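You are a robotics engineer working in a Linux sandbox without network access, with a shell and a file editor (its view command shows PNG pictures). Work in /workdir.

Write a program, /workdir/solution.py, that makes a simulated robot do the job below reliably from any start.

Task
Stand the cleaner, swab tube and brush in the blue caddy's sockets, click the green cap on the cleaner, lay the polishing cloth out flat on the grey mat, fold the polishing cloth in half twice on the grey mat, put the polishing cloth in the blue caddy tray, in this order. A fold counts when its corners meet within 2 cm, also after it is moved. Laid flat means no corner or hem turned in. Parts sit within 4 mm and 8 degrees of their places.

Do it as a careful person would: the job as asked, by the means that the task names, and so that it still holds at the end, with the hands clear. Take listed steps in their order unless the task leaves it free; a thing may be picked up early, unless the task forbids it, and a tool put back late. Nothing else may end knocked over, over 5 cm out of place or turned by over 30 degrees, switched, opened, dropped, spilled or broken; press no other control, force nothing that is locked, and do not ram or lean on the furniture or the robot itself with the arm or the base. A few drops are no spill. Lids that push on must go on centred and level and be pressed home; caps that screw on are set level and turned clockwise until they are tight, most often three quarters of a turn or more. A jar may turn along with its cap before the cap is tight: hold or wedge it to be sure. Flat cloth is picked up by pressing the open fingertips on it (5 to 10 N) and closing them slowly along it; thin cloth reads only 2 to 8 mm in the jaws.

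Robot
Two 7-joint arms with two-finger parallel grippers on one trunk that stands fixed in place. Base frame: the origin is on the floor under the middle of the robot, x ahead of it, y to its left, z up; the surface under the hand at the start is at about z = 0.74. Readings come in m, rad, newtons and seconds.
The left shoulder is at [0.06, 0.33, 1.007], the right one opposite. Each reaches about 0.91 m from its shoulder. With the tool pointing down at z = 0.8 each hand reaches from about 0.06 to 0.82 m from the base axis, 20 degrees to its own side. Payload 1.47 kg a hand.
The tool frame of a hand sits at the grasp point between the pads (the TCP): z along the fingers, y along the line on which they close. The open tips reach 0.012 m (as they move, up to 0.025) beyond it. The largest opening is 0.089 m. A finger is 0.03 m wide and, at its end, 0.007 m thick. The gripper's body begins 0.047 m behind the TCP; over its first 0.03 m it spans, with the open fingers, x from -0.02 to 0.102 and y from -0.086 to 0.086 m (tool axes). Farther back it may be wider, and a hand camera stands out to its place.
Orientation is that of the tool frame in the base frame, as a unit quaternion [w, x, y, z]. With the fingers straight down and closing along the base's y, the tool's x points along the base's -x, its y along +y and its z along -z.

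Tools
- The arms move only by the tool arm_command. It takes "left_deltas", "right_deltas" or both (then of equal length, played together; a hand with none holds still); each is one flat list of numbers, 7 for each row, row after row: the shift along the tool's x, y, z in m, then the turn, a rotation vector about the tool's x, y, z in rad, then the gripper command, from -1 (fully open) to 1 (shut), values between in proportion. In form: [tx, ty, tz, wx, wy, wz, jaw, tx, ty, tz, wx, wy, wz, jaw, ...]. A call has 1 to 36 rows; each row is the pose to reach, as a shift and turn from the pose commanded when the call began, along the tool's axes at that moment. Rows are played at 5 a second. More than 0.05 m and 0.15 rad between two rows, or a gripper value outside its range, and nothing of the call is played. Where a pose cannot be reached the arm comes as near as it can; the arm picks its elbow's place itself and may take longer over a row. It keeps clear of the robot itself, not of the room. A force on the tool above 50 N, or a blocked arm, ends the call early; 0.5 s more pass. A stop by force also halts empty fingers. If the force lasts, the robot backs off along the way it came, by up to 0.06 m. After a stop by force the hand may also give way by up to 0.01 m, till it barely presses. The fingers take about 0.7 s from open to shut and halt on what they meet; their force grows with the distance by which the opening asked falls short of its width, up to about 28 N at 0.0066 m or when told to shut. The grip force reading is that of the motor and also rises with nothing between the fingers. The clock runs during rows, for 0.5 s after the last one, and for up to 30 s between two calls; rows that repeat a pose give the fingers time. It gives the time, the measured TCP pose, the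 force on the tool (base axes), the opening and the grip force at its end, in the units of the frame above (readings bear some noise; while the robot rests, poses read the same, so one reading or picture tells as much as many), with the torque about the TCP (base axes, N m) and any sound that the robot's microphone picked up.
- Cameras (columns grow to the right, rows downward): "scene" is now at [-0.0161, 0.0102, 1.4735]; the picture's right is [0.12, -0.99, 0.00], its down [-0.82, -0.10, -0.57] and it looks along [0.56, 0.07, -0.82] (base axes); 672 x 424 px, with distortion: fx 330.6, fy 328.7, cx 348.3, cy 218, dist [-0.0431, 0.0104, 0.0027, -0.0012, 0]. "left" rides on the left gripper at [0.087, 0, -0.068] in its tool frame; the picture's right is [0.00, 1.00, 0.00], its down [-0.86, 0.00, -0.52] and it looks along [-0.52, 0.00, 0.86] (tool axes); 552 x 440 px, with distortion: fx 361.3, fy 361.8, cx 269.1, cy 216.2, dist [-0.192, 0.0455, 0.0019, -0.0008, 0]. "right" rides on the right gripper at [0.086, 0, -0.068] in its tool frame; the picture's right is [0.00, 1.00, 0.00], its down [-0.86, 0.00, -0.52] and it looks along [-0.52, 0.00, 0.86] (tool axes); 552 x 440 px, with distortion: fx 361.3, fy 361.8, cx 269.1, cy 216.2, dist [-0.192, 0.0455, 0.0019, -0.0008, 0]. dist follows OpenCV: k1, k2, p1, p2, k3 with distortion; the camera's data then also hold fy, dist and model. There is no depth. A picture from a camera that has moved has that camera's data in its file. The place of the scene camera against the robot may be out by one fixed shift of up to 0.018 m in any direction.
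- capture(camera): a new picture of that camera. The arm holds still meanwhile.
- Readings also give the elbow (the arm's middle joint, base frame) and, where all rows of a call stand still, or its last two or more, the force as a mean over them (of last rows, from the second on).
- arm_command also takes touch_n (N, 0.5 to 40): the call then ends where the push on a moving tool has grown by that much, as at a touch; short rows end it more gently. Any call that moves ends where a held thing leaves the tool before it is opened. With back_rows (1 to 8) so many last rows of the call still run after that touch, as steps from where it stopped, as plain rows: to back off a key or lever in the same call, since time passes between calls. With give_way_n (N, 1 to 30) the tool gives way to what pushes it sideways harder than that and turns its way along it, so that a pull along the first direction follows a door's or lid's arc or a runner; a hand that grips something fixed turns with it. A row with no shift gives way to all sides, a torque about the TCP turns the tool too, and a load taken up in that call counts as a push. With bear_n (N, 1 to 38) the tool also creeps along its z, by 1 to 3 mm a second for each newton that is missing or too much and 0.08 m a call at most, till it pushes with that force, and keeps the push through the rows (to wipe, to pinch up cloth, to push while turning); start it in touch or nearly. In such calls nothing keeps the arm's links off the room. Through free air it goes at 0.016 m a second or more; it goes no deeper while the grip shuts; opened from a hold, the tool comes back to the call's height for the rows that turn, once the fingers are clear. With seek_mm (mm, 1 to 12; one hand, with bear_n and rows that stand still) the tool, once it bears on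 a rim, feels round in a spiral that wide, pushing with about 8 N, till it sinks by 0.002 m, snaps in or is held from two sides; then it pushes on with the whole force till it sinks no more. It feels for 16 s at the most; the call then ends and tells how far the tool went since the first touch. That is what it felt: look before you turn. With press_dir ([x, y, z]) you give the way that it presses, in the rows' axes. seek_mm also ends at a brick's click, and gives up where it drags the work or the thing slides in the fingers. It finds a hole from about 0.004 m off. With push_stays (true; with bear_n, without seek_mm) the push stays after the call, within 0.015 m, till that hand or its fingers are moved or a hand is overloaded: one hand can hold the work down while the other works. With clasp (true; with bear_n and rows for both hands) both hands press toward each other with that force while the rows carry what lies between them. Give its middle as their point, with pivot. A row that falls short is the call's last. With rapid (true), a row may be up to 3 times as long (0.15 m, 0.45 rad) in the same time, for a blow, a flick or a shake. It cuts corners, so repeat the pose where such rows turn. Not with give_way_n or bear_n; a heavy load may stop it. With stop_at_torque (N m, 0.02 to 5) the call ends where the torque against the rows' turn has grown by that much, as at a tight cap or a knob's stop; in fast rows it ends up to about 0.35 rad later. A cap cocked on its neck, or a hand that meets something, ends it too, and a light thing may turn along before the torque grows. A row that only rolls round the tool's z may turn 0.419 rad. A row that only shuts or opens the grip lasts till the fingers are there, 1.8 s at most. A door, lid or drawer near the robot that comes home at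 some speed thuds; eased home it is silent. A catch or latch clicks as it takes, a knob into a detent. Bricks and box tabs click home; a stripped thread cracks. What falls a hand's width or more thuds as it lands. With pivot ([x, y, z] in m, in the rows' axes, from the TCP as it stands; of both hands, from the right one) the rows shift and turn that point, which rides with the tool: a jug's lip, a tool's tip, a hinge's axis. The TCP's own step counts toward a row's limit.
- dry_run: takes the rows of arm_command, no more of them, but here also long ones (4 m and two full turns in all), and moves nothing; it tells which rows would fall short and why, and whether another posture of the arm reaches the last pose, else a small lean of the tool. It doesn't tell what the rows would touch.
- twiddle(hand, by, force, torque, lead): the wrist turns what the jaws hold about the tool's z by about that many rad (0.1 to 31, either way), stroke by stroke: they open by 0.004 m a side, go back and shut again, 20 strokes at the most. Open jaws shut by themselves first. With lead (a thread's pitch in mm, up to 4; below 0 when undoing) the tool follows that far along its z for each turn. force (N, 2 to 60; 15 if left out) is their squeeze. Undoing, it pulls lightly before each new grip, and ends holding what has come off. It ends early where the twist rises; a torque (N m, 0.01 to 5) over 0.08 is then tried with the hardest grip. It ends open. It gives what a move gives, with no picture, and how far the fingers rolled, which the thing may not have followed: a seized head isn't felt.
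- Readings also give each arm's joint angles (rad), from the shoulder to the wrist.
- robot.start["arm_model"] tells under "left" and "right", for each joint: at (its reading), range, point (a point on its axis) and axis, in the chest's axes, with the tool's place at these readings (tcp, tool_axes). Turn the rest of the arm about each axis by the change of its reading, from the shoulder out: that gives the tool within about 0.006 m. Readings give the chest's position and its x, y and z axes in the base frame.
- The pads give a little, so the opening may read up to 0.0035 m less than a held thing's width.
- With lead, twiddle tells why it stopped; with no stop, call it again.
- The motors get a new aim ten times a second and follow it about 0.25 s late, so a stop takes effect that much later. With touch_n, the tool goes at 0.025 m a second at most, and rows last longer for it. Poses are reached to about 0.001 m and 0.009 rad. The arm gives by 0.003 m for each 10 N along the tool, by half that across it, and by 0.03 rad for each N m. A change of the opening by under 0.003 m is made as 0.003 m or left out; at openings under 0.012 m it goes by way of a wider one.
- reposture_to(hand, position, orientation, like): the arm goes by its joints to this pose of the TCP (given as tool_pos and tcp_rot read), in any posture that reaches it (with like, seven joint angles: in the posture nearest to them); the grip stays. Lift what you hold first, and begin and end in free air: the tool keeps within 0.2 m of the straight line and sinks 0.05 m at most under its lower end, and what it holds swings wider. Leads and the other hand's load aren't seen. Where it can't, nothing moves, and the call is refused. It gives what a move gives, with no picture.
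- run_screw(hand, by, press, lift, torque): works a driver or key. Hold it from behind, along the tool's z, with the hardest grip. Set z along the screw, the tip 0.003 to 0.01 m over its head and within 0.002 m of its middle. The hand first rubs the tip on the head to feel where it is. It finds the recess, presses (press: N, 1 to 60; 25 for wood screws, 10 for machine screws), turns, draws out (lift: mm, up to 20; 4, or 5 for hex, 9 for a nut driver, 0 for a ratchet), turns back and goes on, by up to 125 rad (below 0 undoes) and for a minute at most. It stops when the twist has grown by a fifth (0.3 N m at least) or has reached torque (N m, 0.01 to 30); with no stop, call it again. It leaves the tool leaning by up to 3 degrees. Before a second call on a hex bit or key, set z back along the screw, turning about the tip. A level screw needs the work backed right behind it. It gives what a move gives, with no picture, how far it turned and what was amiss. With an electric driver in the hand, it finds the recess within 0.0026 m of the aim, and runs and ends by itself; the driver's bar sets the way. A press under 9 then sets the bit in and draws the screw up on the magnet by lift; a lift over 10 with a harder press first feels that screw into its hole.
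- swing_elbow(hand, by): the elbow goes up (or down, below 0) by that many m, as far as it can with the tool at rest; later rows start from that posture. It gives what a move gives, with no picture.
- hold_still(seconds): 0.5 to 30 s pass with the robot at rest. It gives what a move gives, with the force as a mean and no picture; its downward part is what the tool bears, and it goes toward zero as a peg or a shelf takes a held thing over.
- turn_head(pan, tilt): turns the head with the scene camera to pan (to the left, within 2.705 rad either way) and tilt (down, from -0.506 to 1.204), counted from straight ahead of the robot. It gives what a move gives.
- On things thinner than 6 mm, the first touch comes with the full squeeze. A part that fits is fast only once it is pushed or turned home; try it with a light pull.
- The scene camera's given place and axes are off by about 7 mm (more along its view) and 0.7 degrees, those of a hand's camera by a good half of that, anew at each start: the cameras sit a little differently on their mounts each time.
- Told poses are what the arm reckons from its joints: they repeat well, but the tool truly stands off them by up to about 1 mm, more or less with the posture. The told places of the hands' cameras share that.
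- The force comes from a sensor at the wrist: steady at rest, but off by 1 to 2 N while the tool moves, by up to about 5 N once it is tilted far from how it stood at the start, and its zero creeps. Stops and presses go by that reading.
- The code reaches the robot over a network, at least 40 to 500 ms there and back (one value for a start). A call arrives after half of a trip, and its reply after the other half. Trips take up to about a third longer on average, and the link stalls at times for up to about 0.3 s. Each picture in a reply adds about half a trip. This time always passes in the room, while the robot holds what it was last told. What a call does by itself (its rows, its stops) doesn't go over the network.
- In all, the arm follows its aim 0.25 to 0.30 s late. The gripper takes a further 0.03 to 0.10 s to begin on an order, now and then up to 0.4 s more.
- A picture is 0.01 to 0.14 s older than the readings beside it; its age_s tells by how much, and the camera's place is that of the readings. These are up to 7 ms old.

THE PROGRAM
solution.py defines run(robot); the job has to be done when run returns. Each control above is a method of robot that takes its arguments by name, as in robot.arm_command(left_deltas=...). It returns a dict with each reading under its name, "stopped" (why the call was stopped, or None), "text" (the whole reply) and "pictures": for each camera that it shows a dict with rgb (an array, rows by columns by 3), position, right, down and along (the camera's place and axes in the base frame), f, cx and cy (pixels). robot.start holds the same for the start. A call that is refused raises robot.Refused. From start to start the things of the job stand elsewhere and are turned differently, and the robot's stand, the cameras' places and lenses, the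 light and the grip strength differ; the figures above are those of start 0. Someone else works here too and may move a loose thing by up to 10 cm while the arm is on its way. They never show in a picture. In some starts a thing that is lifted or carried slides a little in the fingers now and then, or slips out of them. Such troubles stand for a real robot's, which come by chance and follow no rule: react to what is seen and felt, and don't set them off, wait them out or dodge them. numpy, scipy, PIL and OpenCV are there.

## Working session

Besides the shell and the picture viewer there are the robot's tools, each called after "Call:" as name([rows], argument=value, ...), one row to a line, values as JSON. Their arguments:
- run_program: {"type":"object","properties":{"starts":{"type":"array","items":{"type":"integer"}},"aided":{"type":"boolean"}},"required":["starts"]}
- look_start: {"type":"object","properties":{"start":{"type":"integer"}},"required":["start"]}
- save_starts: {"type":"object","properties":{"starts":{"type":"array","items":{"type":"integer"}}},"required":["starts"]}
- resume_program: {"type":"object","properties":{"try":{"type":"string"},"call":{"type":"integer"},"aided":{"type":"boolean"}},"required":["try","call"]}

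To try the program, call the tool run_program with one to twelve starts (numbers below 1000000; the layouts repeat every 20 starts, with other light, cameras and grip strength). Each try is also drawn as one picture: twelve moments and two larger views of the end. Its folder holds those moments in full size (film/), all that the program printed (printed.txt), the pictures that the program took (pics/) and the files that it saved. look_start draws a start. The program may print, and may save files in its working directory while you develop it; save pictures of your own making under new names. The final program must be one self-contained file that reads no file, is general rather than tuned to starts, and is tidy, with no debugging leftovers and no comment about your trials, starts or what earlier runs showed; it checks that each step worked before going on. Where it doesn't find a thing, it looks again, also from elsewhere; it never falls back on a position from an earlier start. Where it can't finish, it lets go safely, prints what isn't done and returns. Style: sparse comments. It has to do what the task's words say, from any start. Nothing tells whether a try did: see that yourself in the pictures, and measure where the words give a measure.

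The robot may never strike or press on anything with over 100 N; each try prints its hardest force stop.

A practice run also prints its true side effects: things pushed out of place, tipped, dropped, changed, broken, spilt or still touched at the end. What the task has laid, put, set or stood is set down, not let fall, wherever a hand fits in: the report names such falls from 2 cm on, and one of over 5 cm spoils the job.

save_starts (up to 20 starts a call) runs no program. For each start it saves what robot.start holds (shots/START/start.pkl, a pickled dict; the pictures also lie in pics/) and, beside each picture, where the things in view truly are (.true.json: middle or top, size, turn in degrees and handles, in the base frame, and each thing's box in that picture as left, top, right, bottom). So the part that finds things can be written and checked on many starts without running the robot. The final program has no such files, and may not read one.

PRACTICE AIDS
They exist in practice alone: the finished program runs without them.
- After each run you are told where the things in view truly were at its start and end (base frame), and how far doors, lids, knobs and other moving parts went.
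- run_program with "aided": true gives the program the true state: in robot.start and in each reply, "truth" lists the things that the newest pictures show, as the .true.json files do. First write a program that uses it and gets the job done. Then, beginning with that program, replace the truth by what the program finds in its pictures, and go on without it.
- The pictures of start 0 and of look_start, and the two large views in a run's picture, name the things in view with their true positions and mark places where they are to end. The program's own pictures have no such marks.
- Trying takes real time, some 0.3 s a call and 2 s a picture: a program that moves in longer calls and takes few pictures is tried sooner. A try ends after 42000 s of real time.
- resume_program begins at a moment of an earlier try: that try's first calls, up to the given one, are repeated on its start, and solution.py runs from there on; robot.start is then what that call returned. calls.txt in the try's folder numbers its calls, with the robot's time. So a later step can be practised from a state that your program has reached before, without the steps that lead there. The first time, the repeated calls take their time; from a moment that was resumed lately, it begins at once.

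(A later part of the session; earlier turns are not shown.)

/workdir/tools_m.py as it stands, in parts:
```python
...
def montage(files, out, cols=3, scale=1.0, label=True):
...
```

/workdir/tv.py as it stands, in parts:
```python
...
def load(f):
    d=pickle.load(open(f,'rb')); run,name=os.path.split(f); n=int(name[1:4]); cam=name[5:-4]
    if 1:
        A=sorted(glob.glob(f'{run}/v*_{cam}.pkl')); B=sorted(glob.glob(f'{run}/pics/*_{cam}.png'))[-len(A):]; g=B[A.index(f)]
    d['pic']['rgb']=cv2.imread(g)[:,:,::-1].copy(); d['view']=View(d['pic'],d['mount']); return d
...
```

```bash
cd /workdir && cat src/z_dev.py exp/items.py exp/e17.py build.sh tc.py; sed -n 1,5p runs/019_start6/log.txt | cut -c1-250
```

```text
# ---------------------------------------------------------------- DEV
import pickle as _pk, time as _tm
_T0 = _tm.time(); _LOG = open('log.txt', 'w'); TRUTH = {}; _N = [0]
def log(*a):
    with np.printoptions(precision=4, suppress=True, linewidth=200):
        print('[%d]' % _N[0], *a, file=_LOG, flush=True)
_call = Rig.call
def _dev_call(self, control, **a):
    r = _call(self, control, **a); _N[0] += 1
    for t in r.get('truth') or []: TRUTH[t['name']] = t
    if control == 'capture':
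        c = a['camera']; h = {'left': self.left, 'right': self.right}.get(c)
        p = dict(r['pictures'][c]); p['rgb'] = None
        _pk.dump(dict(pic=p, mount=h.mount if h else np.zeros(6), truth=dict(TRUTH), state={k: v for k, v in self.state.items() if k not in ('pictures', 'arm_model', 'truth', 'text')}), open('v%03d_%s.pkl' % (_N[0], c), 'wb'))
        t = TRUTH.get('polishing cloth')
        if t and 'own_corners' in t: log('  pic', c, t['own_corners'], t['lies_open'], t['top_z'])
    else:
        opts = {k: v for k, v in a.items() if not k.endswith('_deltas')}
        for h in self.hands:
            if h.name + '_deltas' in a or a.get('hand') == h.name:
                log('  .', h.name[0], 't%.0f r%.0f' % (r['time'], _tm.time() - _T0), np.round(h.pose, 3), 'w', h.width, 'F', h.read('force'), opts or '', (r['stopped'] or '')[:90], '|' + r['text'].split('\n')[-1][:200] if not r['text'].split('\n')[-1].startswith(('head', 'stopped')) else '')
    return r
Rig.call = _dev_call
_init = Rig.__init__
def _dev_init(self, robot):
    _init(self, robot)
    for t in robot.start.get('truth') or []: TRUTH[t['name']] = t
Rig.__init__ = _dev_init
_KEYS = {0.4514: 0, 0.4545: 1, 0.4513: 2, 0.3882: 3, 0.4318: 4, 0.3903: 5, 0.4376: 6, 0.483: 7, 0.4424: 8, 0.438: 9}
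def which(rig): return _KEYS.get(rig.robot.start['left_tool_pos'][0], -1)
def gaps(tag, *more):
    t = TRUTH.get('polishing cloth')
    if not t: return log('SEE', tag, *more)
    C = np.array(t['own_corners']); log('SEE', tag, t['lies_open'], np.round([1000 * np.linalg.norm(C[k] - C[k - 1]) for k in range(4)]), np.round([1000 * np.linalg.norm(C[k] - C[k - 2]) for k in range(2)]), 'z', np.round(1000 * (C[:, 2] - 0.74)), *more)

def quick_items(j):
    h, z0 = j.right, j.mat.z
    tray = np.array(TRUTH['blue caddy tray']['top'])[:2]
    for name, dy, grip_z, wid, syaw in (('screen cleaner', 0.0665, 0.062, 0.034, -np.pi), ('swab tube', -0.002, 0.060, 0.028, -1.5 * np.pi), ('dust brush', -0.0645, 0.060, 0.023, -1.5 * np.pi), ('cleaner cap', 0.0665, 0.031, 0.029, -np.pi)):
        s = tray + [0.128, dy]; lean = 0.0; cap = name == 'cleaner cap'
        while h.stretch(np.r_[s, z0 + (0.16 if cap else 0.12), syaw, -lean * heading(syaw), 0]) > 0.635 and lean < 0.4: lean += 0.05
        p = np.array(TRUTH[name]['centre'])[:2]
        others = [np.array(TRUTH[n]['centre'])[:2] - p for n in ('screen cleaner', 'swab tube', 'dust brush', 'cleaner cap') if n != name and n in TRUTH]
        def clear(yaw): return min([np.hypot(max(abs(o @ heading(yaw)) - 0.015, 0), max(abs(o @ perp(heading(yaw))) - 0.05, 0)) for o in others] + [0.05]) - 0.002 * abs(yaw - syaw)
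        yaw = max(h.easy_yaw(p) + np.linspace(-1.9, 1.9, 39), key=clear)
        top = h.at(xy=p, z=z0 + 0.15, yaw=yaw, tilt=-lean * heading(yaw), gap=wid + 0.025)
        h.go(h.at(z=max(h.position[2], z0 + 0.17)), top); h.look()
        p = np.array(TRUTH[name]['centre'])[:2]; top[:2] = p
        h.go(top, h.at(top, z=z0 + grip_z)); h.grip([wid + 0.01, wid + 0.003, wid - 0.004, 0, 0]); hz = h.position[2] - z0
        over = h.at(xy=s, z=z0 + hz + (0.109 if cap else 0.038), yaw=syaw, tilt=-lean * heading(syaw))
        h.go(h.at(z=z0 + hz + 0.125), h.at(over, xy=s - [0.08, 0], z=z0 + hz + 0.125), h.at(over, z=over[2] + 0.015), over)
        h.look(); tray = np.array(TRUTH['blue caddy tray']['top'])[:2]; over[:2] = tray + [0.128, dy]
        h.go(over)
        h.go(h.at(over, z=z0 + hz + (0.06 if cap else -0.002)), step=0.004, touch_n=4)
        d = h.position[2] - z0 - hz; log('SEAT', name, d)
        if cap: h.grip([0] * 12, bear_n=30); h.go(h.at(z=h.position[2] + 0.002))
        elif d > 0.008:
            r = h.grip([0] * 6, bear_n=10, seek_mm=4); log('SEEK', h.position[2] - z0 - hz, h.position[:2] - tray)
        h.grip([wid + 0.012] * 3); h.go(h.at(z=z0 + 0.16))
    h.go(h.leaned(h.viewpoint(lifted(tray + [0.05, 0], z0), 0.3, -np.pi, 0.2))); h.look()
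    log('ITEMS', [np.array(TRUTH[n]['centre']) - np.r_[TRUTH['blue caddy tray']['top'][:2], 0] for n in ('screen cleaner', 'swab tube', 'dust brush', 'cleaner cap')])
    j.park(h)
    return tray
BUDGET = 3600; INSET = 0.02; GAP2 = 0.04
def cloth_part(j, c, tray):
    o = c.spread()
    P = c.corner_heights(o); gaps('stereo', np.round(P * 1000))
    c.fold_once(P[:, :2]); o = c.look(); q = o.quad(); gaps('fold1', np.round(1000 * np.linalg.norm(q - np.roll(q, 1, 0), axis=1)))
    c.fold_again(o, 1 if P[3, 2] > P[0, 2] else -1); o = c.look(); q = o.quad(); gaps('fold2', np.round(1000 * np.linalg.norm(q - np.roll(q, 1, 0), axis=1)))
    c.stow(o, tray); o = c.look(); gaps('tray')
def run(robot):
    j = Bench(robot)
    try:
        j.survey(); tray = quick_items(j)
        cloth_part(j, Folding(j), tray)
    except Exception:
        import traceback; log(traceback.format_exc())
#!/bin/bash
./mk.sh src/a_core.py src/b_mat.py src/c_*.py src/d_*.py src/e_*.py "$@"
import sys,re
from tv import *
def seen(run):
    out=[]
    for l in open(run+'/log.txt'):
        m=re.match(r'\[(\d+)\] SEE',l)
        if m: out+=glob.glob(f'{run}/v{int(m.group(1)):03d}_*.pkl')
    return out
if __name__=='__main__':
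    cols=int(sys.argv[1]); half=float(sys.argv[2]); res=float(sys.argv[3]); first=int(sys.argv[4]); ims=[]
    for r in sys.argv[5:]:
        row=[topim(load(f),None,half,res,label=f.split('start')[-1][:-4]) for f in seen(r)[first:first+cols]]
        ims+=row+[np.zeros((2,2,3),np.uint8)]*(cols-len(row))
    montage(ims,'/workdir/tmp/m.png',cols)
[1]   . l t5 r11 [ 0.38   0.43   1.02   2.706  0.003 -0.003  0.089] w 0.0888 F [-0.4  0.7  0.1]   
[1]   . r t5 r11 [ 0.38  -0.33   1.02  -2.7    0.     0.     0.089] w 0.0888 F [ 0.5 -0.1 -0.3]   
[2]   . l t8 r17 [ 0.517  0.057  1.066  2.602  0.277 -0.168  0.089] w 0.0888 F [ 0.7  0.3 -0.5]   
[3]   pic left [[0.529, 0.235, 0.741], [0.561, 0.177, 0.751], [0.685, 0.326, 0.741], [0.515, 0.292, 0.747]] 0.24 0.803
[4]   . l t11 r24 [ 0.496 -0.016  1.066  1.275 -0.018 -0.073  0.089] w 0.0888 F [0.  0.8 0. ]   
```

```bash
cd /workdir && sed -n 168,180p runs/019_start0/log.txt | cut -c1-330; echo; sed -n 104,112p runs/019_start6/log.txt | cut -c1-330; echo;  sed -n 104,112p runs/019_start10/log.txt | cut -c1-330; echo; sed -n 307,315p runs/019_start10/log.txt | cut -c1-330
```

```text
[121] ACT hem
[122]   . l t362 r2605 [ 0.432  0.131  0.772  2.659  0.002 -0.     0.036] w 0.036 F [0.5 0.  0.1]   
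[122]   . r t362 r2605 [ 0.506 -0.095  0.773 -2.074 -0.001  0.002  0.036] w 0.0365 F [ 0.4 -0.1  0. ]   
[123]   . l t367 r2658 [ 0.434  0.13   0.766  2.663  0.011 -0.007  0.   ] w 0.0 F [ 0.5 -0.7  8.6] {'bear_n': 8}  
[123]   . r t367 r2658 [ 0.507 -0.093  0.766 -2.074  0.006  0.013  0.   ] w 0.0024 F [0.  1.4 6.5] {'bear_n': 8}  
[124]   . l t368 r2674 [ 0.432  0.131  0.792  2.663  0.003 -0.005  0.   ] w 0.0 F [0.1 0.  0.7]   
[124]   . r t368 r2674 [ 0.505 -0.095  0.792 -2.074  0.     0.007  0.   ] w 0.0019 F [ 0.1 -0.2  0.2]   
[124] PINCH [0.0, 0.0019]
[125]   . l t371 r2685 [ 0.432  0.132  0.812  2.655  0.003 -0.003  0.04 ] w 0.04 F [ 0.   0.1 -0.2]   
[125]   . r t371 r2685 [ 0.506 -0.095  0.812 -2.074  0.001  0.01   0.04 ] w 0.04 F [-0.3 -0.4  0. ]   
[126]   . l t375 r2694 [0.535 0.052 1.108 3.152 0.309 0.002 0.089] w 0.0888 F [ 0.8 -0.6 -0.3]   
[126]   . r t375 r2694 [ 0.38  -0.338  1.021 -2.7   -0.003 -0.007  0.089] w 0.0888 F [0.1 0.1 0.2]   
[127]   pic left [[0.593, 0.23, 0.745], [0.51, -0.012, 0.743], [0.494, -0.133, 0.751], [0.396, 0.138, 0.742]] 0.67 0.761

[83] ACT hem
[84]   . l t186 r923 [0.622 0.25  0.773 4.429 0.001 0.006 0.036] w 0.0364 F [ 0.  -0.4 -0.1]   |stops so far: 1, the hardest at 50 N
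[84]   . r t186 r923 [ 0.443  0.086  0.773 -3.031 -0.     0.006  0.036] w 0.0355 F [0.5 0.  0. ]   |stops so far: 1, the hardest at 50 N
[85]   . l t195 r1008 [ 0.624  0.25   0.766  4.424  0.016 -0.001  0.   ] w 0.0053 F [ 0.  -0.6  8.3] {'bear_n': 8}  |stops so far: 1, the hardest at 50 N
[85]   . r t195 r1008 [ 0.445  0.088  0.766 -3.04   0.007  0.01   0.   ] w 0.0 F [1.  0.  6.8] {'bear_n': 8}  |stops so far: 1, the hardest at 50 N
[86]   . l t197 r1022 [0.622 0.251 0.791 4.424 0.002 0.001 0.   ] w 0.0024 F [-0.2  0.   0.2]   |stops so far: 1, the hardest at 50 N
[86]   . r t197 r1022 [ 0.443  0.086  0.79  -3.038  0.006  0.002  0.   ] w 0.0 F [0.2 0.  0. ]   |stops so far: 1, the hardest at 50 N
[86] PINCH [0.0024, 0.0]
[87]   . l t200 r1032 [0.621 0.251 0.811 4.424 0.002 0.001 0.04 ] w 0.0404 F [0.1 0.1 0.4]   |stops so far: 1, the hardest at 50 N

[83] ACT hem
[84]   . l t191 r1010 [ 0.437 -0.008  0.772  3.152  0.    -0.002  0.036] w 0.0361 F [-0.1 -0.1  0. ]   
[84]   . r t191 r1010 [ 0.615 -0.184  0.772 -1.591 -0.001  0.001  0.036] w 0.0357 F [0.  0.6 0. ]   
[85]   . l t200 r1092 [ 0.44  -0.009  0.766  3.156  0.008 -0.006  0.   ] w 0.0 F [0.  0.4 7.9] {'bear_n': 8}  
[85]   . r t200 r1092 [ 0.617 -0.182  0.766 -1.591  0.009  0.003  0.   ] w 0.0048 F [-0.2  0.8  8.5] {'bear_n': 8}  
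[86]   . l t201 r1106 [ 0.437 -0.008  0.791  3.156  0.002  0.     0.   ] w 0.0 F [-0.2 -0.3 -0.3]   
[86]   . r t201 r1106 [ 0.615 -0.184  0.79  -1.591 -0.006  0.003  0.   ] w 0.0023 F [ 0.2  0.6 -0.4]   
[86] PINCH [0.0, 0.0023]
[87]   . l t205 r1120 [ 0.438 -0.008  0.812  3.156  0.002  0.     0.04 ] w 0.04 F [ 0.2  0.1 -0.3]   

[189] ACT hem
[190]   . l t532 r3561 [ 0.524  0.029  0.772  2.332 -0.002  0.001  0.036] w 0.0363 F [ 0.  -0.1  0.2]   
[190]   . r t532 r3561 [ 0.525 -0.211  0.771 -2.396 -0.002 -0.007  0.036] w 0.0361 F [-0.1  0.8  0.1]   
[191]   . l t541 r3634 [ 0.525  0.026  0.767  2.327  0.009 -0.008  0.   ] w 0.0053 F [-0.5 -1.5  7.8] {'bear_n': 8}  
[191]   . r t541 r3634 [ 0.527 -0.21   0.766 -2.39   0.006  0.002  0.   ] w 0.0021 F [-0.9  2.7  9.4] {'bear_n': 8}  
[192]   . l t543 r3645 [0.524 0.029 0.79  2.327 0.001 0.002 0.   ] w 0.0021 F [-0.2 -1.   0.1]   
[192]   . r t543 r3645 [ 0.525 -0.211  0.791 -2.392  0.001 -0.002  0.   ] w 0.0021 F [ 0.3  1.5 -0.2]   
[192] PINCH [0.0021, 0.0021]
[192] FLIP True
```

```bash
cd /workdir
ls shots/0 shots/0/pics; cat shots/0/pics/*scene*.true.json | head -c 3000; cat tv.py tools_m.py | head -60; grep -n "STOP" -B3 runs/019_start9/log.txt | cut -c1-260 | head -30
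```

```text
shots/0:
pics
start.pkl

shots/0/pics:
000_left.json
000_left.png
000_left.true.json
000_right.json
000_right.png
000_right.true.json
000_scene.json
000_scene.png
000_scene.true.json
{"time_s": 0.0, "things": [{"name": "screen cleaner", "centre": [0.37, -0.151, 0.791], "size": [0.034, 0.034, 0.102], "yaw": -142.0, "tilt": 0, "foot_top_z": [0.74, 0.842], "box": [428, 241, 450, 271]}, {"name": "swab tube", "centre": [0.369, -0.209, 0.779], "size": [0.028, 0.028, 0.078], "yaw": -95.0, "tilt": 0, "foot_top_z": [0.74, 0.818], "box": [453, 246, 475, 272]}, {"name": "dust brush", "centre": [0.379, -0.258, 0.79], "size": [0.023, 0.023, 0.1], "yaw": -109.0, "tilt": 0, "foot_top_z": [0.74, 0.84], "box": [474, 242, 497, 269]}, {"name": "cleaner cap", "centre": [0.378, -0.349, 0.754], "size": [0.029, 0.029, 0.029], "yaw": -97.0, "tilt": 0, "foot_top_z": [0.74, 0.769], "box": [511, 258, 528, 275]}, {"name": "polishing cloth", "centre": [0.536, 0.263, 0.756], "corners": [[0.454, 0.215, 0.745], [0.521, 0.166, 0.746], [0.641, 0.323, 0.753], [0.534, 0.364, 0.761]], "top_z": 0.797, "own_corners": [[0.495, 0.224, 0.741], [0.555, 0.179, 0.755], [0.592, 0.328, 0.743], [0.468, 0.287, 0.741]], "lies_open": 0.27, "box": [244, 163, 316, 221]}, {"name": "grey mat", "top": [0.52, 0.04, 0.74], "size": [0.36, 0.36], "yaw": -90.0}, {"name": "blue caddy tray", "top": [0.525, -0.265, 0.744], "size": [0.194, 0.194], "yaw": -90.0}, {"name": "cleaning caddy", "centre": [0.553, -0.265, 0.756], "size": [0.2, 0.256, 0.032], "yaw": -90.0, "tilt": 0, "foot_top_z": [0.74, 0.772], "box": [436, 165, 524, 251]}, {"name": "bench supply", "centre": [0.546, -0.53, 0.81], "size": [0.11, 0.179, 0.14], "yaw": -90.0, "tilt": 0, "foot_top_z": [0.74, 0.88], "box": [546, 158, 643, 246]}]}import sys,glob,pickle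,os
sys.path.insert(0,'/workdir/src')
from a_core import *
from tools_m import montage
def load(f):
    d=pickle.load(open(f,'rb')); run,name=os.path.split(f); n=int(name[1:4]); cam=name[5:-4]
    if 1:
        A=sorted(glob.glob(f'{run}/v*_{cam}.pkl')); B=sorted(glob.glob(f'{run}/pics/*_{cam}.png'))[-len(A):]; g=B[A.index(f)]
    d['pic']['rgb']=cv2.imread(g)[:,:,::-1].copy(); d['view']=View(d['pic'],d['mount']); return d
def topim(d,c=None,half=0.22,res=0.0015,mark=True,label=''):
    v=d['view']; t=d['truth'].get('polishing cloth')
    if c is None: c=t['centre'] if t else v.on_plane([276,200],0.74)
    n=int(2*half/res); a,b=np.meshgrid(np.arange(n),np.arange(n))
    im=v.sample(v.rgb,np.stack([c[0]+half-b*res,c[1]+half-a*res,np.full(a.shape,0.742)],-1))[:,:,::-1].copy()
    if t and mark:
        for k,Q in enumerate(t['own_corners']):
            P=v.on_plane(v.project(Q),0.742); q=(int(round((c[1]+half-P[1])/res)),int(round((c[0]+half-P[0])/res)))
            cv2.circle(im,q,2,(0,0,255),1); cv2.putText(im,'%d:%d'%(k,round(1000*(Q[2]-0.74))),(q[0]+4,q[1]),0,0.35,(0,0,255),1)
    cv2.putText(im,label,(3,12),0,0.4,(255,0,0),1)
    return im
if __name__=='__main__':
    cols=int(sys.argv[1]); half=float(sys.argv[2]); res=float(sys.argv[3])
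    montage([topim(load(f),None,half,res,label=f.split('start')[-1][:-4]) for f in sys.argv[4:]],'/workdir/tmp/m.png',cols)
import sys, cv2, numpy as np
def montage(files, out, cols=3, scale=1.0, label=True):
    ims=[]
    for f in files:
        im=cv2.imread(f) if isinstance(f,str) else f
        if scale!=1: im=cv2.resize(im,None,fx=scale,fy=scale,interpolation=cv2.INTER_AREA if scale<1 else cv2.INTER_CUBIC)
        if label and isinstance(f,str): cv2.putText(im,f.split('/')[-1][:-4],(4,14),0,0.5,(0,0,255),1)
        ims.append(im)
    H=max(i.shape[0] for i in ims); W=max(i.shape[1] for i in ims)
    rows=(len(ims)+cols-1)//cols
    M=np.zeros((rows*H,min(cols,len(ims))*W,3),np.uint8)
    for k,i in enumerate(ims): M[k//cols*H:k//cols*H+i.shape[0],k%cols*W:k%cols*W+i.shape[1]]=i
    cv2.imwrite(out,M)
if __name__=='__main__':
    montage(sys.argv[3:],'/workdir/tmp/m.png',int(sys.argv[1]),float(sys.argv[2]))
80-[70]   . l t146 r547 [0.561 0.327 0.793 3.224 0.006 0.    0.   ] w 0.0027 F [-0.3  0.5 -0.3]   
81-[70] PINCH [0.0027]
82-[71]   . l t151 r597 [ 0.495 -0.048  1.184  3.148  0.135 -0.13   0.   ] w 0.0027 F [ 0.3  0.8 -0.2]   
83:[71] STOP fell short
84-[72]   . l t152 r606 [ 0.494 -0.049  1.183  3.148  0.135 -0.13   0.   ] w 0.0027 F [-0.1  0.5 -0.3]   
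85:[72] STOP fell short
--
89-[75] SEE tail
90-[76]   . r t157 r650 [ 0.454 -0.094  1.078 -2.981  0.201  0.002  0.036] w 0.0888 F [ 0.1 -0.8 -0.3]   
91-[77]   . r t159 r665 [ 0.454 -0.094  1.078 -2.981  0.201  0.002  0.036] w 0.0357 F [ 0.2 -0.8 -0.2]   
92:[77] STOP fell short
--
103-[85]   . l t184 r801 [ 0.575 -0.02   0.791  3.284 -0.002 -0.     0.   ] w 0.0036 F [-0.1  0.   0.2]   
104-[85] PINCH [0.0036]
105-[86]   . l t186 r816 [ 0.575 -0.019  1.02   3.282  0.002 -0.004  0.   ] w 0.0036 F [ 0.2  0.4 -0.2]   
106:[86] STOP fell short
107-[87]   . l t187 r825 [ 0.565 -0.024  1.038  3.272  0.017 -0.011  0.   ] w 0.0036 F [ 0.   0.1 -0.1]   
108:[87] STOP fell short
--
130-[102]   . l t218 r1027 [ 0.564 -0.031  1.063  3.232  0.113 -0.013  0.036] w 0.0888 F [-0.3  0.4 -0.1]   
131-[102]   . r t218 r1027 [ 0.49   0.019  0.891 -0.332  0.     0.002  0.089] w 0.0888 F [ 0.3 -1.  -0.3]   
132-[103]   . l t219 r1029 [ 0.58  -0.033  1.025  3.252  0.093 -0.011  0.036] w 0.0357 F [-0.2  0.2  0. ]   
133:[103] STOP fell short
--
140-[107]   . l t223 r1041 [ 0.578 -0.034  1.03   3.244  0.103 -0.013  0.036] w 0.0888 F [ 0.   0.4 -0.3]   
141-[107]   . r t223 r1041 [ 0.487  0.009  0.896 -0.399  0.     0.     0.089] w 0.0888 F [ 0.4 -0.6  0.2]   
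142-[108]   . l t225 r1044 [ 0.585 -0.034  1.017  3.256  0.093 -0.013  0.036] w 0.0359 F [-0.3  0.2 -0.2]   
143:[108] STOP fell short
--
150-[112]   . l t229 r1057 [ 0.585 -0.034  1.017  3.256  0.093 -0.013  0.036] w 0.0888 F [-0.2  0.2  0.1]   
```

```bash
cd /workdir && python - <<'E'
import cv2,glob,numpy as np
ims=[]
for s in (0,3,5,7,12,18):
    f=glob.glob(f'shots/{s}/pics/*scene*.png')[0]; ims.append(cv2.imread(f))
cv2.imwrite('tmp/m.png',np.vstack([np.hstack(ims[i:i+2]) for i in (0,2,4)]))
E
```

```text
(no output)
```

View /workdir/tmp/m.png

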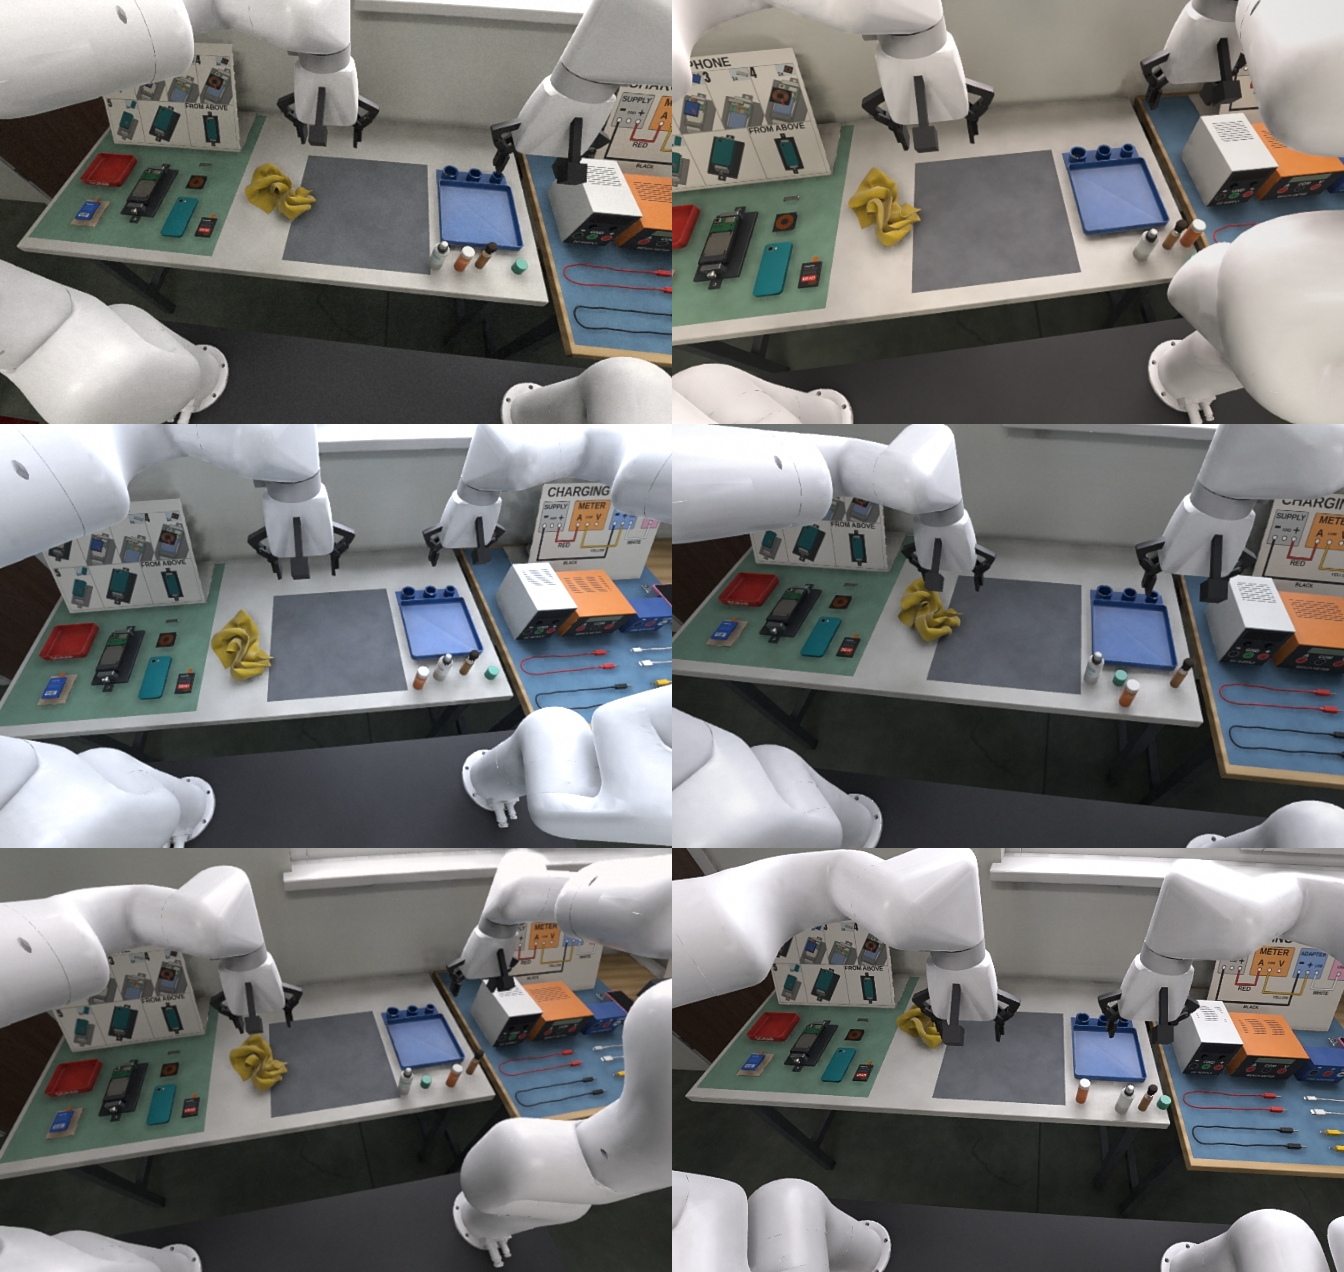

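```bash
cd /workdir && ls runs | head -80 | tr '\n' ' '; ls runs/007_start3/*.pkl | head -30 | xargs -n1 basename | tr '\n' ' '; ls runs/006_start0/*.pkl | xargs -n1 basename | tr '\n' ' '; sed -n 72,84p runs/019_start9/log.txt | cut -c1-200; cat runs/019_start9/calls.txt | sed -n 70,73p | cut -c1-600
```

```text
002_start0 003_start0 004_start0 004_start6 004_start8 004_start9 005_start0 005_start3 005_start4 005_start6 005_start8 005_start9 006_start0 006_start1 006_start18 006_start2 006_start4 006_start5 006_start7 006_start8 007_start0 007_start1 007_start12 007_start18 007_start2 007_start3 007_start4 007_start5 007_start6 007_start7 007_start8 007_start9 008_start2 009_start2 010_start2 011_start2 012_start2 013_start2 014_start2 015_start2 016_start2 017_start2 018_start2 019_start0 019_start1 019_start10 019_start11 019_start18 019_start3 019_start4 019_start5 019_start6 019_start7 019_start8 019_start9 v003_left.pkl v005_left.pkl v007_left.pkl v009_left.pkl v014_right.pkl v016_right.pkl v018_right.pkl v020_right.pkl v025_right.pkl v034_right.pkl v043_right.pkl v052_right.pkl v063_right.pkl v066_left.pkl v074_right.pkl v076_right.pkl v084_scene.pkl v090_left.pkl v099_left.pkl v108_scene.pkl v114_left.pkl v123_left.pkl v132_scene.pkl v138_left.pkl v147_left.pkl v156_scene.pkl v162_left.pkl v171_scene.pkl v177_left.pkl v186_scene.pkl v003_left.pkl v005_left.pkl v007_left.pkl v009_left.pkl v012_right.pkl v014_right.pkl v016_right.pkl v018_right.pkl v021_right.pkl v023_right.pkl v025_right.pkl v028_right.pkl v031_right.pkl v033_right.pkl v036_right.pkl v040_right.pkl v042_right.pkl v044_right.pkl v047_right.pkl v050_right.pkl v052_right.pkl v055_right.pkl v059_right.pkl v061_right.pkl v063_right.pkl v066_right.pkl v069_right.pkl v071_right.pkl v074_right.pkl v078_right.pkl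 v080_right.pkl v082_right.pkl v085_right.pkl v088_right.pkl v090_right.pkl v093_right.pkl v095_right.pkl v098_right.pkl v101_right.pkl v104_left.pkl v113_left.pkl v121_left.pkl v129_right.pkl v136_scene.pkl v140_right.pkl v144_left.pkl [64] ITEMS [array([0.127, 0.067, 0.795]), array([ 0.127, -0.002,  0.783]), array([ 0.128, -0.065,  0.794]), array([0.127, 0.067, 0.837])]
[65]   . r t128 r346 [ 0.38  -0.342  1.02  -2.702  0.003  0.005  0.089] w 0.0888 F [ 0.1 -0.9  0.3]   
[66]   . l t131 r353 [0.513 0.241 1.109 3.144 0.305 0.    0.089] w 0.0888 F [-0.6  1.  -0.6]   
[67]   pic left [[0.43, 0.241, 0.741], [0.48, 0.194, 0.757], [0.569, 0.355, 0.741], [0.412, 0.306, 0.744]] 0.26 0.8
[67] SEE area 0.0231 0.26 [ 68.  70. 185. 164.] [180. 132.] z [ 1. 17.  1.  4.] [(89, 2, [3, 11]), (123, 4, [7, 5]), (117, 3, [4, 4])] 0 [165. 107. 202. 124.]
[67] ACT open
[68]   . l t135 r374 [0.562 0.328 0.773 3.228 0.006 0.    0.036] w 0.0363 F [-0.4  0.1  0.1]   
[69]   . l t145 r527 [ 0.563  0.327  0.767  3.224  0.01  -0.002  0.   ] w 0.0063 F [0.1 0.5 7.6] {'bear_n': 8}  
[70]   . l t146 r547 [0.561 0.327 0.793 3.224 0.006 0.    0.   ] w 0.0027 F [-0.3  0.5 -0.3]   
[70] PINCH [0.0027]
[71]   . l t151 r597 [ 0.495 -0.048  1.184  3.148  0.135 -0.13   0.   ] w 0.0027 F [ 0.3  0.8 -0.2]   
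[71] STOP fell short
[72]   . l t152 r606 [ 0.494 -0.049  1.183  3.148  0.135 -0.13   0.   ] w 0.0027 F [-0.1  0.5 -0.3]   
70 146.3 s arm_command
71 151.0 s arm_command
72 152.0 s arm_command
73 154.7 s arm_command
```

```bash
cd /workdir && python - <<'E'
from tv import *
fs=sorted(glob.glob('runs/006_start0/v*_right.pkl'))
ims=[]
for f in fs[4:13]:
    d=load(f); im=d['pic']['rgb'][:,:,::-1].copy(); cv2.putText(im,f[-14:-4],(4,14),0,0.5,(0,0,255),1); ims.append(im)
montage(ims,'tmp/m.png',3,0.85)
E
```

```text
(no output)
```

View /workdir/tmp/m.png

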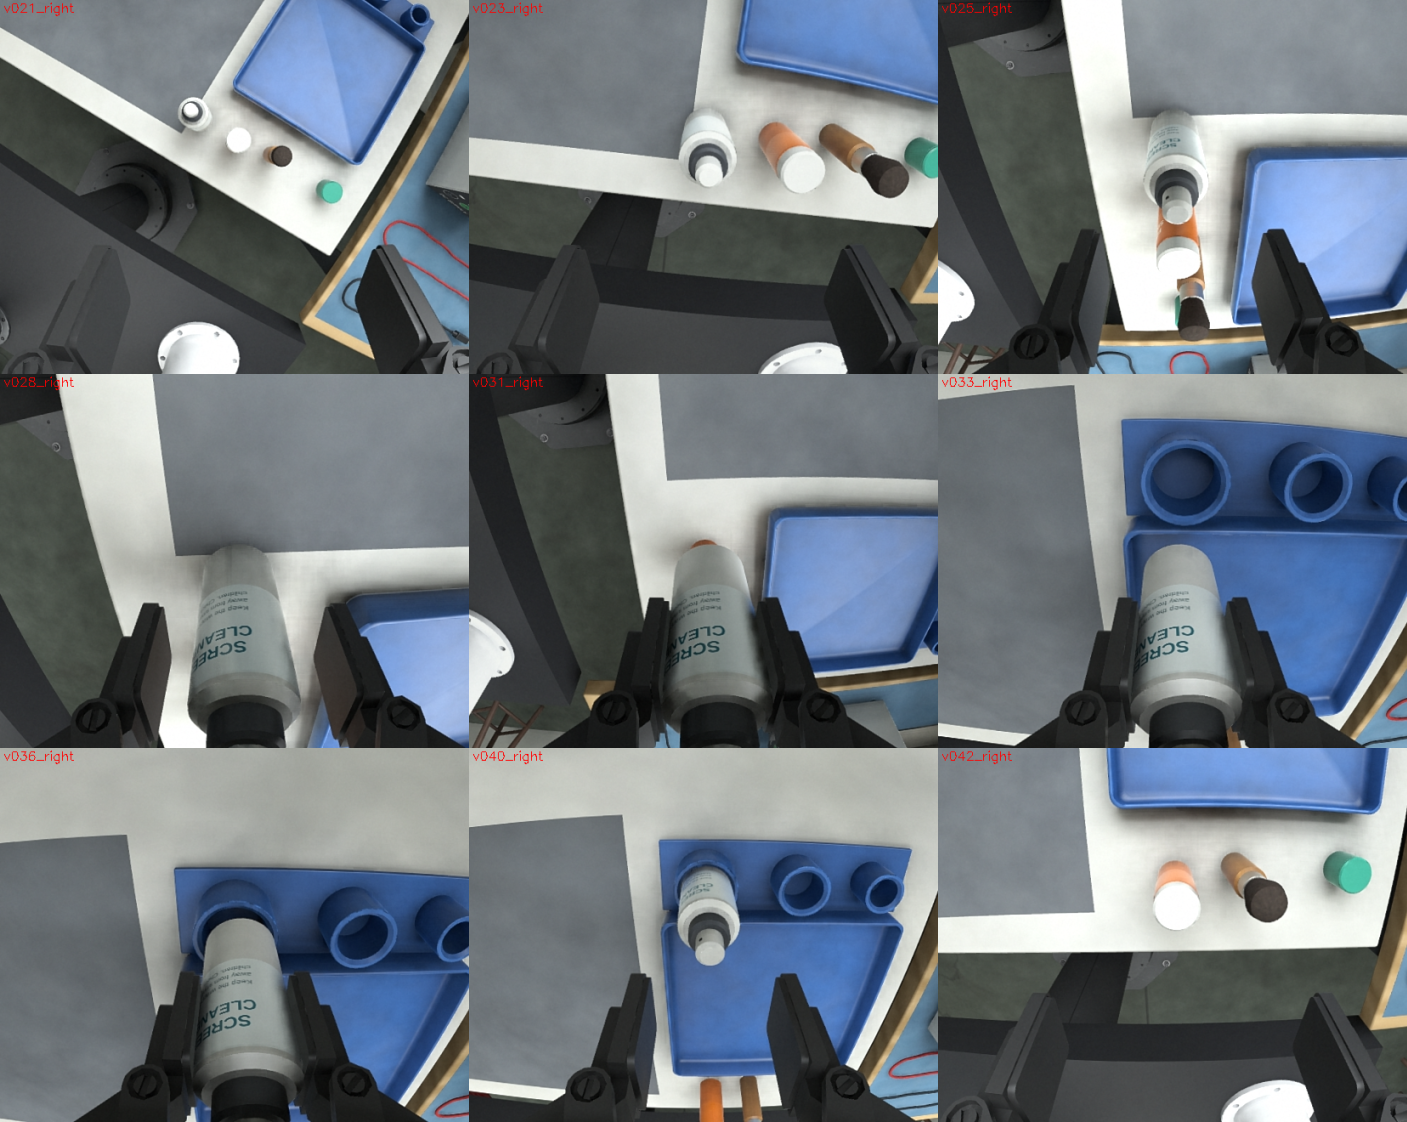

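```bash
cd /workdir && grep -h -E "^\[[0-9]+\]   \. " runs/0{06,07,19}_*/log.txt | sed -E 's/.*F \[[^]]*\] //; s/\{[^}]*\}//; s/\|stops so far.*//; s/[0-9.]+/N/g' | sort | uniq -c | sort -rn | head -14 | cut -c1-220; grep -l -i "slip\|left the\|leaves" runs/0{06,07,19}_*/log.txt; grep -H -i "slip\|left the\|leaves" runs/0{06,07,19}_*/log.txt | cut -c1-230 | head; sed -n 21,32p runs/019_start5/log.txt | cut -c1-220; sed -n 54,62p runs/019_start6/log.txt | cut -c1-220
python - <<'E'
import pickle,glob,numpy as np
for run in sorted(glob.glob('runs/0[01][679]_start*')):
    last={}
    for f in sorted(glob.glob(run+'/v*_right.pkl')):
        d=pickle.load(open(f,'rb'))
        for n in ('screen cleaner','swab tube','dust brush','cleaner cap','cleaning caddy'):
            t=d['truth'].get(n)
            if not t: continue
            c=np.array(t['centre'])
            if n in last and np.linalg.norm(c-last[n][0])>0.012 and abs(c[2]-last[n][0][2])<0.002 and c[0]<d['truth']['blue caddy tray']['top'][0]+0.05:
                print(run[5:],f[-14:-10],n,last[n][0],'->',c,'tcp before',np.round(last[n][1],3),'now',np.round(d['state']['right_tool_pos'],3))
            if t['tilt']>5 and not (n in last and last[n][2]>5): print(run[5:],f[-14:-10],n,'tilt',t['tilt'],c)
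            last[n]=(c,d['state']['right_tool_pos'],t['tilt'])
E
```

```text
   4750   
    258  stopped in row N (right hand): the force on the tool changed by as much as was asked; the  
    228  stopped in row N (left hand): the force on the tool changed by as much as was asked; the c 
     69  stopped in row N (right hand): the force on the tool changed by as much as was asked; the 
     18   |heard: snap
     11  stopped in row N (right hand): it sank and bears again, or is held from two sides; the com 
     10  stopped in row N (left hand): the arm was blocked (arm near the other arm); the commanded  
      4  stopped in row N (left hand): the force on the tool changed by as much as was asked; the  
      3  stopped in row N (right hand): the held thing left the tool; the commanded pose is now the 
      3  stopped in row N (left hand): the held thing left the tool; the commanded pose is now the  
      2  stopped in row N (right hand): the held thing left the tool; the commanded pose is now th 
      1  stopped in row N (right hand): the force on the tool passed its limit at N N (the reading 
      1  stopped in row N (right hand): the force on the tool changed by as much as was asked (hand 
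      1  stopped in row N (left hand): the force on the tool passed its limit at N N (the readings 
runs/007_start2/log.txt
runs/019_start10/log.txt
runs/019_start11/log.txt
runs/019_start5/log.txt
runs/007_start2/log.txt:[130]   . l t314 r1534 [ 0.559  0.245  0.794  4.436 -0.003  0.     0.   ] w 0.0 F [-0.4  0.  -0.1]  stopped in row 3 (left hand): the held thing left the tool; the commanded pose is now the  
runs/019_start10/log.txt:[54]   . r t103 r262 [ 0.351 -0.261  0.826 -3.108 -0.002  0.002  0.   ] w 0.0 F [0.5 0.6 0.2]  stopped in row 2 (right hand): the held thing left the tool; the commanded pose is now the 
runs/019_start10/log.txt:[168]   . l t478 r3391 [ 0.422  0.04   0.795  0.066  0.    -0.002  0.036] w 0.0357 F [-0.3  0.3 -0.3]  stopped in row 2 (left hand): the held thing left the tool; the commanded pose is now the  
runs/019_start10/log.txt:[168]   . r t478 r3391 [ 0.668 -0.145  0.805 -2.22  -0.002  0.004  0.   ] w 0.0 F [-0.1  0.4  0.3]  stopped in row 2 (left hand): the held thing left the tool; the commanded pose is now the  
runs/019_start11/log.txt:[163]   . l t462 r3624 [ 0.621  0.303  0.769  3.322 -0.     0.004  0.   ] w 0.004 F [ 1.  -0.1  0.5]  stopped in row 18 (right hand): the held thing left the tool; the commanded pose is now th 
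runs/019_start11/log.txt:[163]   . r t462 r3624 [ 0.621 -0.042  0.768 -3.423 -0.002  0.     0.   ] w 0.0 F [ 0.3  0.4 -0.1]  stopped in row 18 (right hand): the held thing left the tool; the commanded pose is now th 
runs/019_start11/log.txt:[163] STOP stopped in row 18 (right hand): the held thing left the tool; the commanded pose is now the measured one
runs/019_start5/log.txt:[24]   . r t47 r112 [ 0.326 -0.28   0.913 -4.353  0.005  0.004  0.   ] w 0.0 F [0.1 0.1 0. ]  stopped in row 4 (right hand): the held thing left the tool; the commanded pose is now the 
runs/019_start5/log.txt:[130]   . r t361 r2857 [ 0.402  0.08   0.791 -4.892 -0.    -0.003  0.   ] w 0.0 F [ 0.1  0.4 -0.4]  stopped in row 3 (right hand): the held thing left the tool; the commanded pose is now the 
[19] MAT [ 0.4689 -0.0101] 0.7412100454631064 0.0009982817043241454 [ 0.0057  0.0029 -0.0016  0.0035 -0.0112  0.0002] [-0.0003  0.0025  0.0034  0.0027  0.0043 -0.    ]
[20]   . r t42 r100 [ 0.326 -0.28   0.89  -4.353 -0.001 -0.004  0.059] w 0.0593 F [-0.1 -0.1 -0.2]   
[21]   pic right [[0.394, 0.224, 0.741], [0.415, 0.157, 0.748], [0.576, 0.285, 0.741], [0.393, 0.288, 0.741]] 0.29 0.792
[22]   . r t44 r105 [ 0.325 -0.28   0.802 -4.35   0.001  0.004  0.059] w 0.0589 F [-0.1  0.  -0.3]   
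[23]   . r t46 r109 [ 0.325 -0.28   0.802 -4.35   0.001  0.004  0.   ] w 0.0338 F [ 0.2  0.  -0.2]   
[24]   . r t47 r112 [ 0.326 -0.28   0.913 -4.353  0.005  0.004  0.   ] w 0.0 F [0.1 0.1 0. ]  stopped in row 4 (right hand): the held thing left the tool; the commanded pose is now the 
[25]   pic right [[0.394, 0.224, 0.741], [0.415, 0.157, 0.748], [0.576, 0.285, 0.741], [0.393, 0.288, 0.741]] 0.29 0.792
[26]   . r t50 r119 [ 0.603 -0.248  0.84  -3.142 -0.002 -0.002  0.   ] w 0.0 F [ 0.5  0.  -0.1]   
[27]   . r t52 r125 [ 0.604 -0.249  0.8   -3.144 -0.002 -0.002  0.   ] w 0.0 F [0.5 0.3 0. ] {'touch_n': 4}  
[27] SEAT screen cleaner -0.0018000000000000238
[28]   . r t54 r128 [ 0.604 -0.249  0.801 -3.144 -0.002 -0.002  0.046] w 0.046 F [ 0.1  0.2 -0.1]   
[29]   . r t55 r131 [ 0.603 -0.249  0.9   -3.142 -0.002 -0.002  0.046] w 0.046 F [ 0.2  0.5 -0.7]   
[49]   . r t92 r228 [ 0.653 -0.329  0.9   -4.714 -0.001  0.001  0.035] w 0.0343 F [ 0.2 -0.2 -0.1]   
[50]   . r t95 r235 [ 0.35  -0.198  0.89  -3.112  0.004 -0.002  0.054] w 0.054 F [ 0.6  0.1 -0.4]   
[51]   pic right [[0.529, 0.235, 0.741], [0.561, 0.177, 0.751], [0.685, 0.326, 0.741], [0.515, 0.292, 0.747]] 0.24 0.803
[52]   . r t97 r240 [ 0.352 -0.197  0.79  -3.122 -0.018 -0.008  0.054] w 0.054 F [ 0.3 -0.4 -0.3]  stopped in row 4 (right hand): the force on the tool passed its limit at 50 N (the reading 
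[53]   . r t99 r244 [ 0.352 -0.197  0.79  -3.122 -0.018 -0.008  0.   ] w 0.0 F [ 0.1 -0.1 -0.3]   |stops so far: 1, the hardest at 50 N
[54]   . r t102 r252 [ 0.653 -0.199  0.899 -3.14  -0.002  0.006  0.   ] w 0.0 F [ 0.5 -0.4  0.2]   |stops so far: 1, the hardest at 50 N
[55]   pic right [[0.529, 0.235, 0.741], [0.561, 0.177, 0.751], [0.685, 0.326, 0.741], [0.515, 0.292, 0.747]] 0.24 0.803
[56]   . r t104 r256 [ 0.653 -0.198  0.899 -3.14  -0.002 -0.004  0.   ] w 0.0 F [ 0.4 -0.2 -0.3]   |stops so far: 1, the hardest at 50 N
[57]   . r t106 r262 [ 0.654 -0.198  0.871 -3.14  -0.002 -0.004  0.   ] w 0.0 F [ 0.1 -0.1  0.1] {'touch_n': 4} stopped in row 10 (right hand): the force on the tool changed by as much as was asked; the 
006_start0 v085 cleaner cap [ 0.378 -0.349  0.754] -> [ 0.325 -0.363  0.754] tcp before [ 0.378 -0.349  0.89 ] now [ 0.377 -0.349  0.769]
006_start18 v098 screen cleaner tilt 6 [ 0.756 -0.147  0.796]
006_start18 v098 cleaner cap tilt 14 [ 0.762 -0.147  0.839]
007_start8 v054 dust brush tilt 104 [ 0.577 -0.332  0.765]
007_start8 v065 cleaner cap tilt 170 [ 0.68  -0.197  0.757]
019_start6 v055 cleaner cap [ 0.351 -0.198  0.754] -> [ 0.334 -0.296  0.754] tcp before [ 0.35  -0.198  0.89 ] now [ 0.653 -0.199  0.899]
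```

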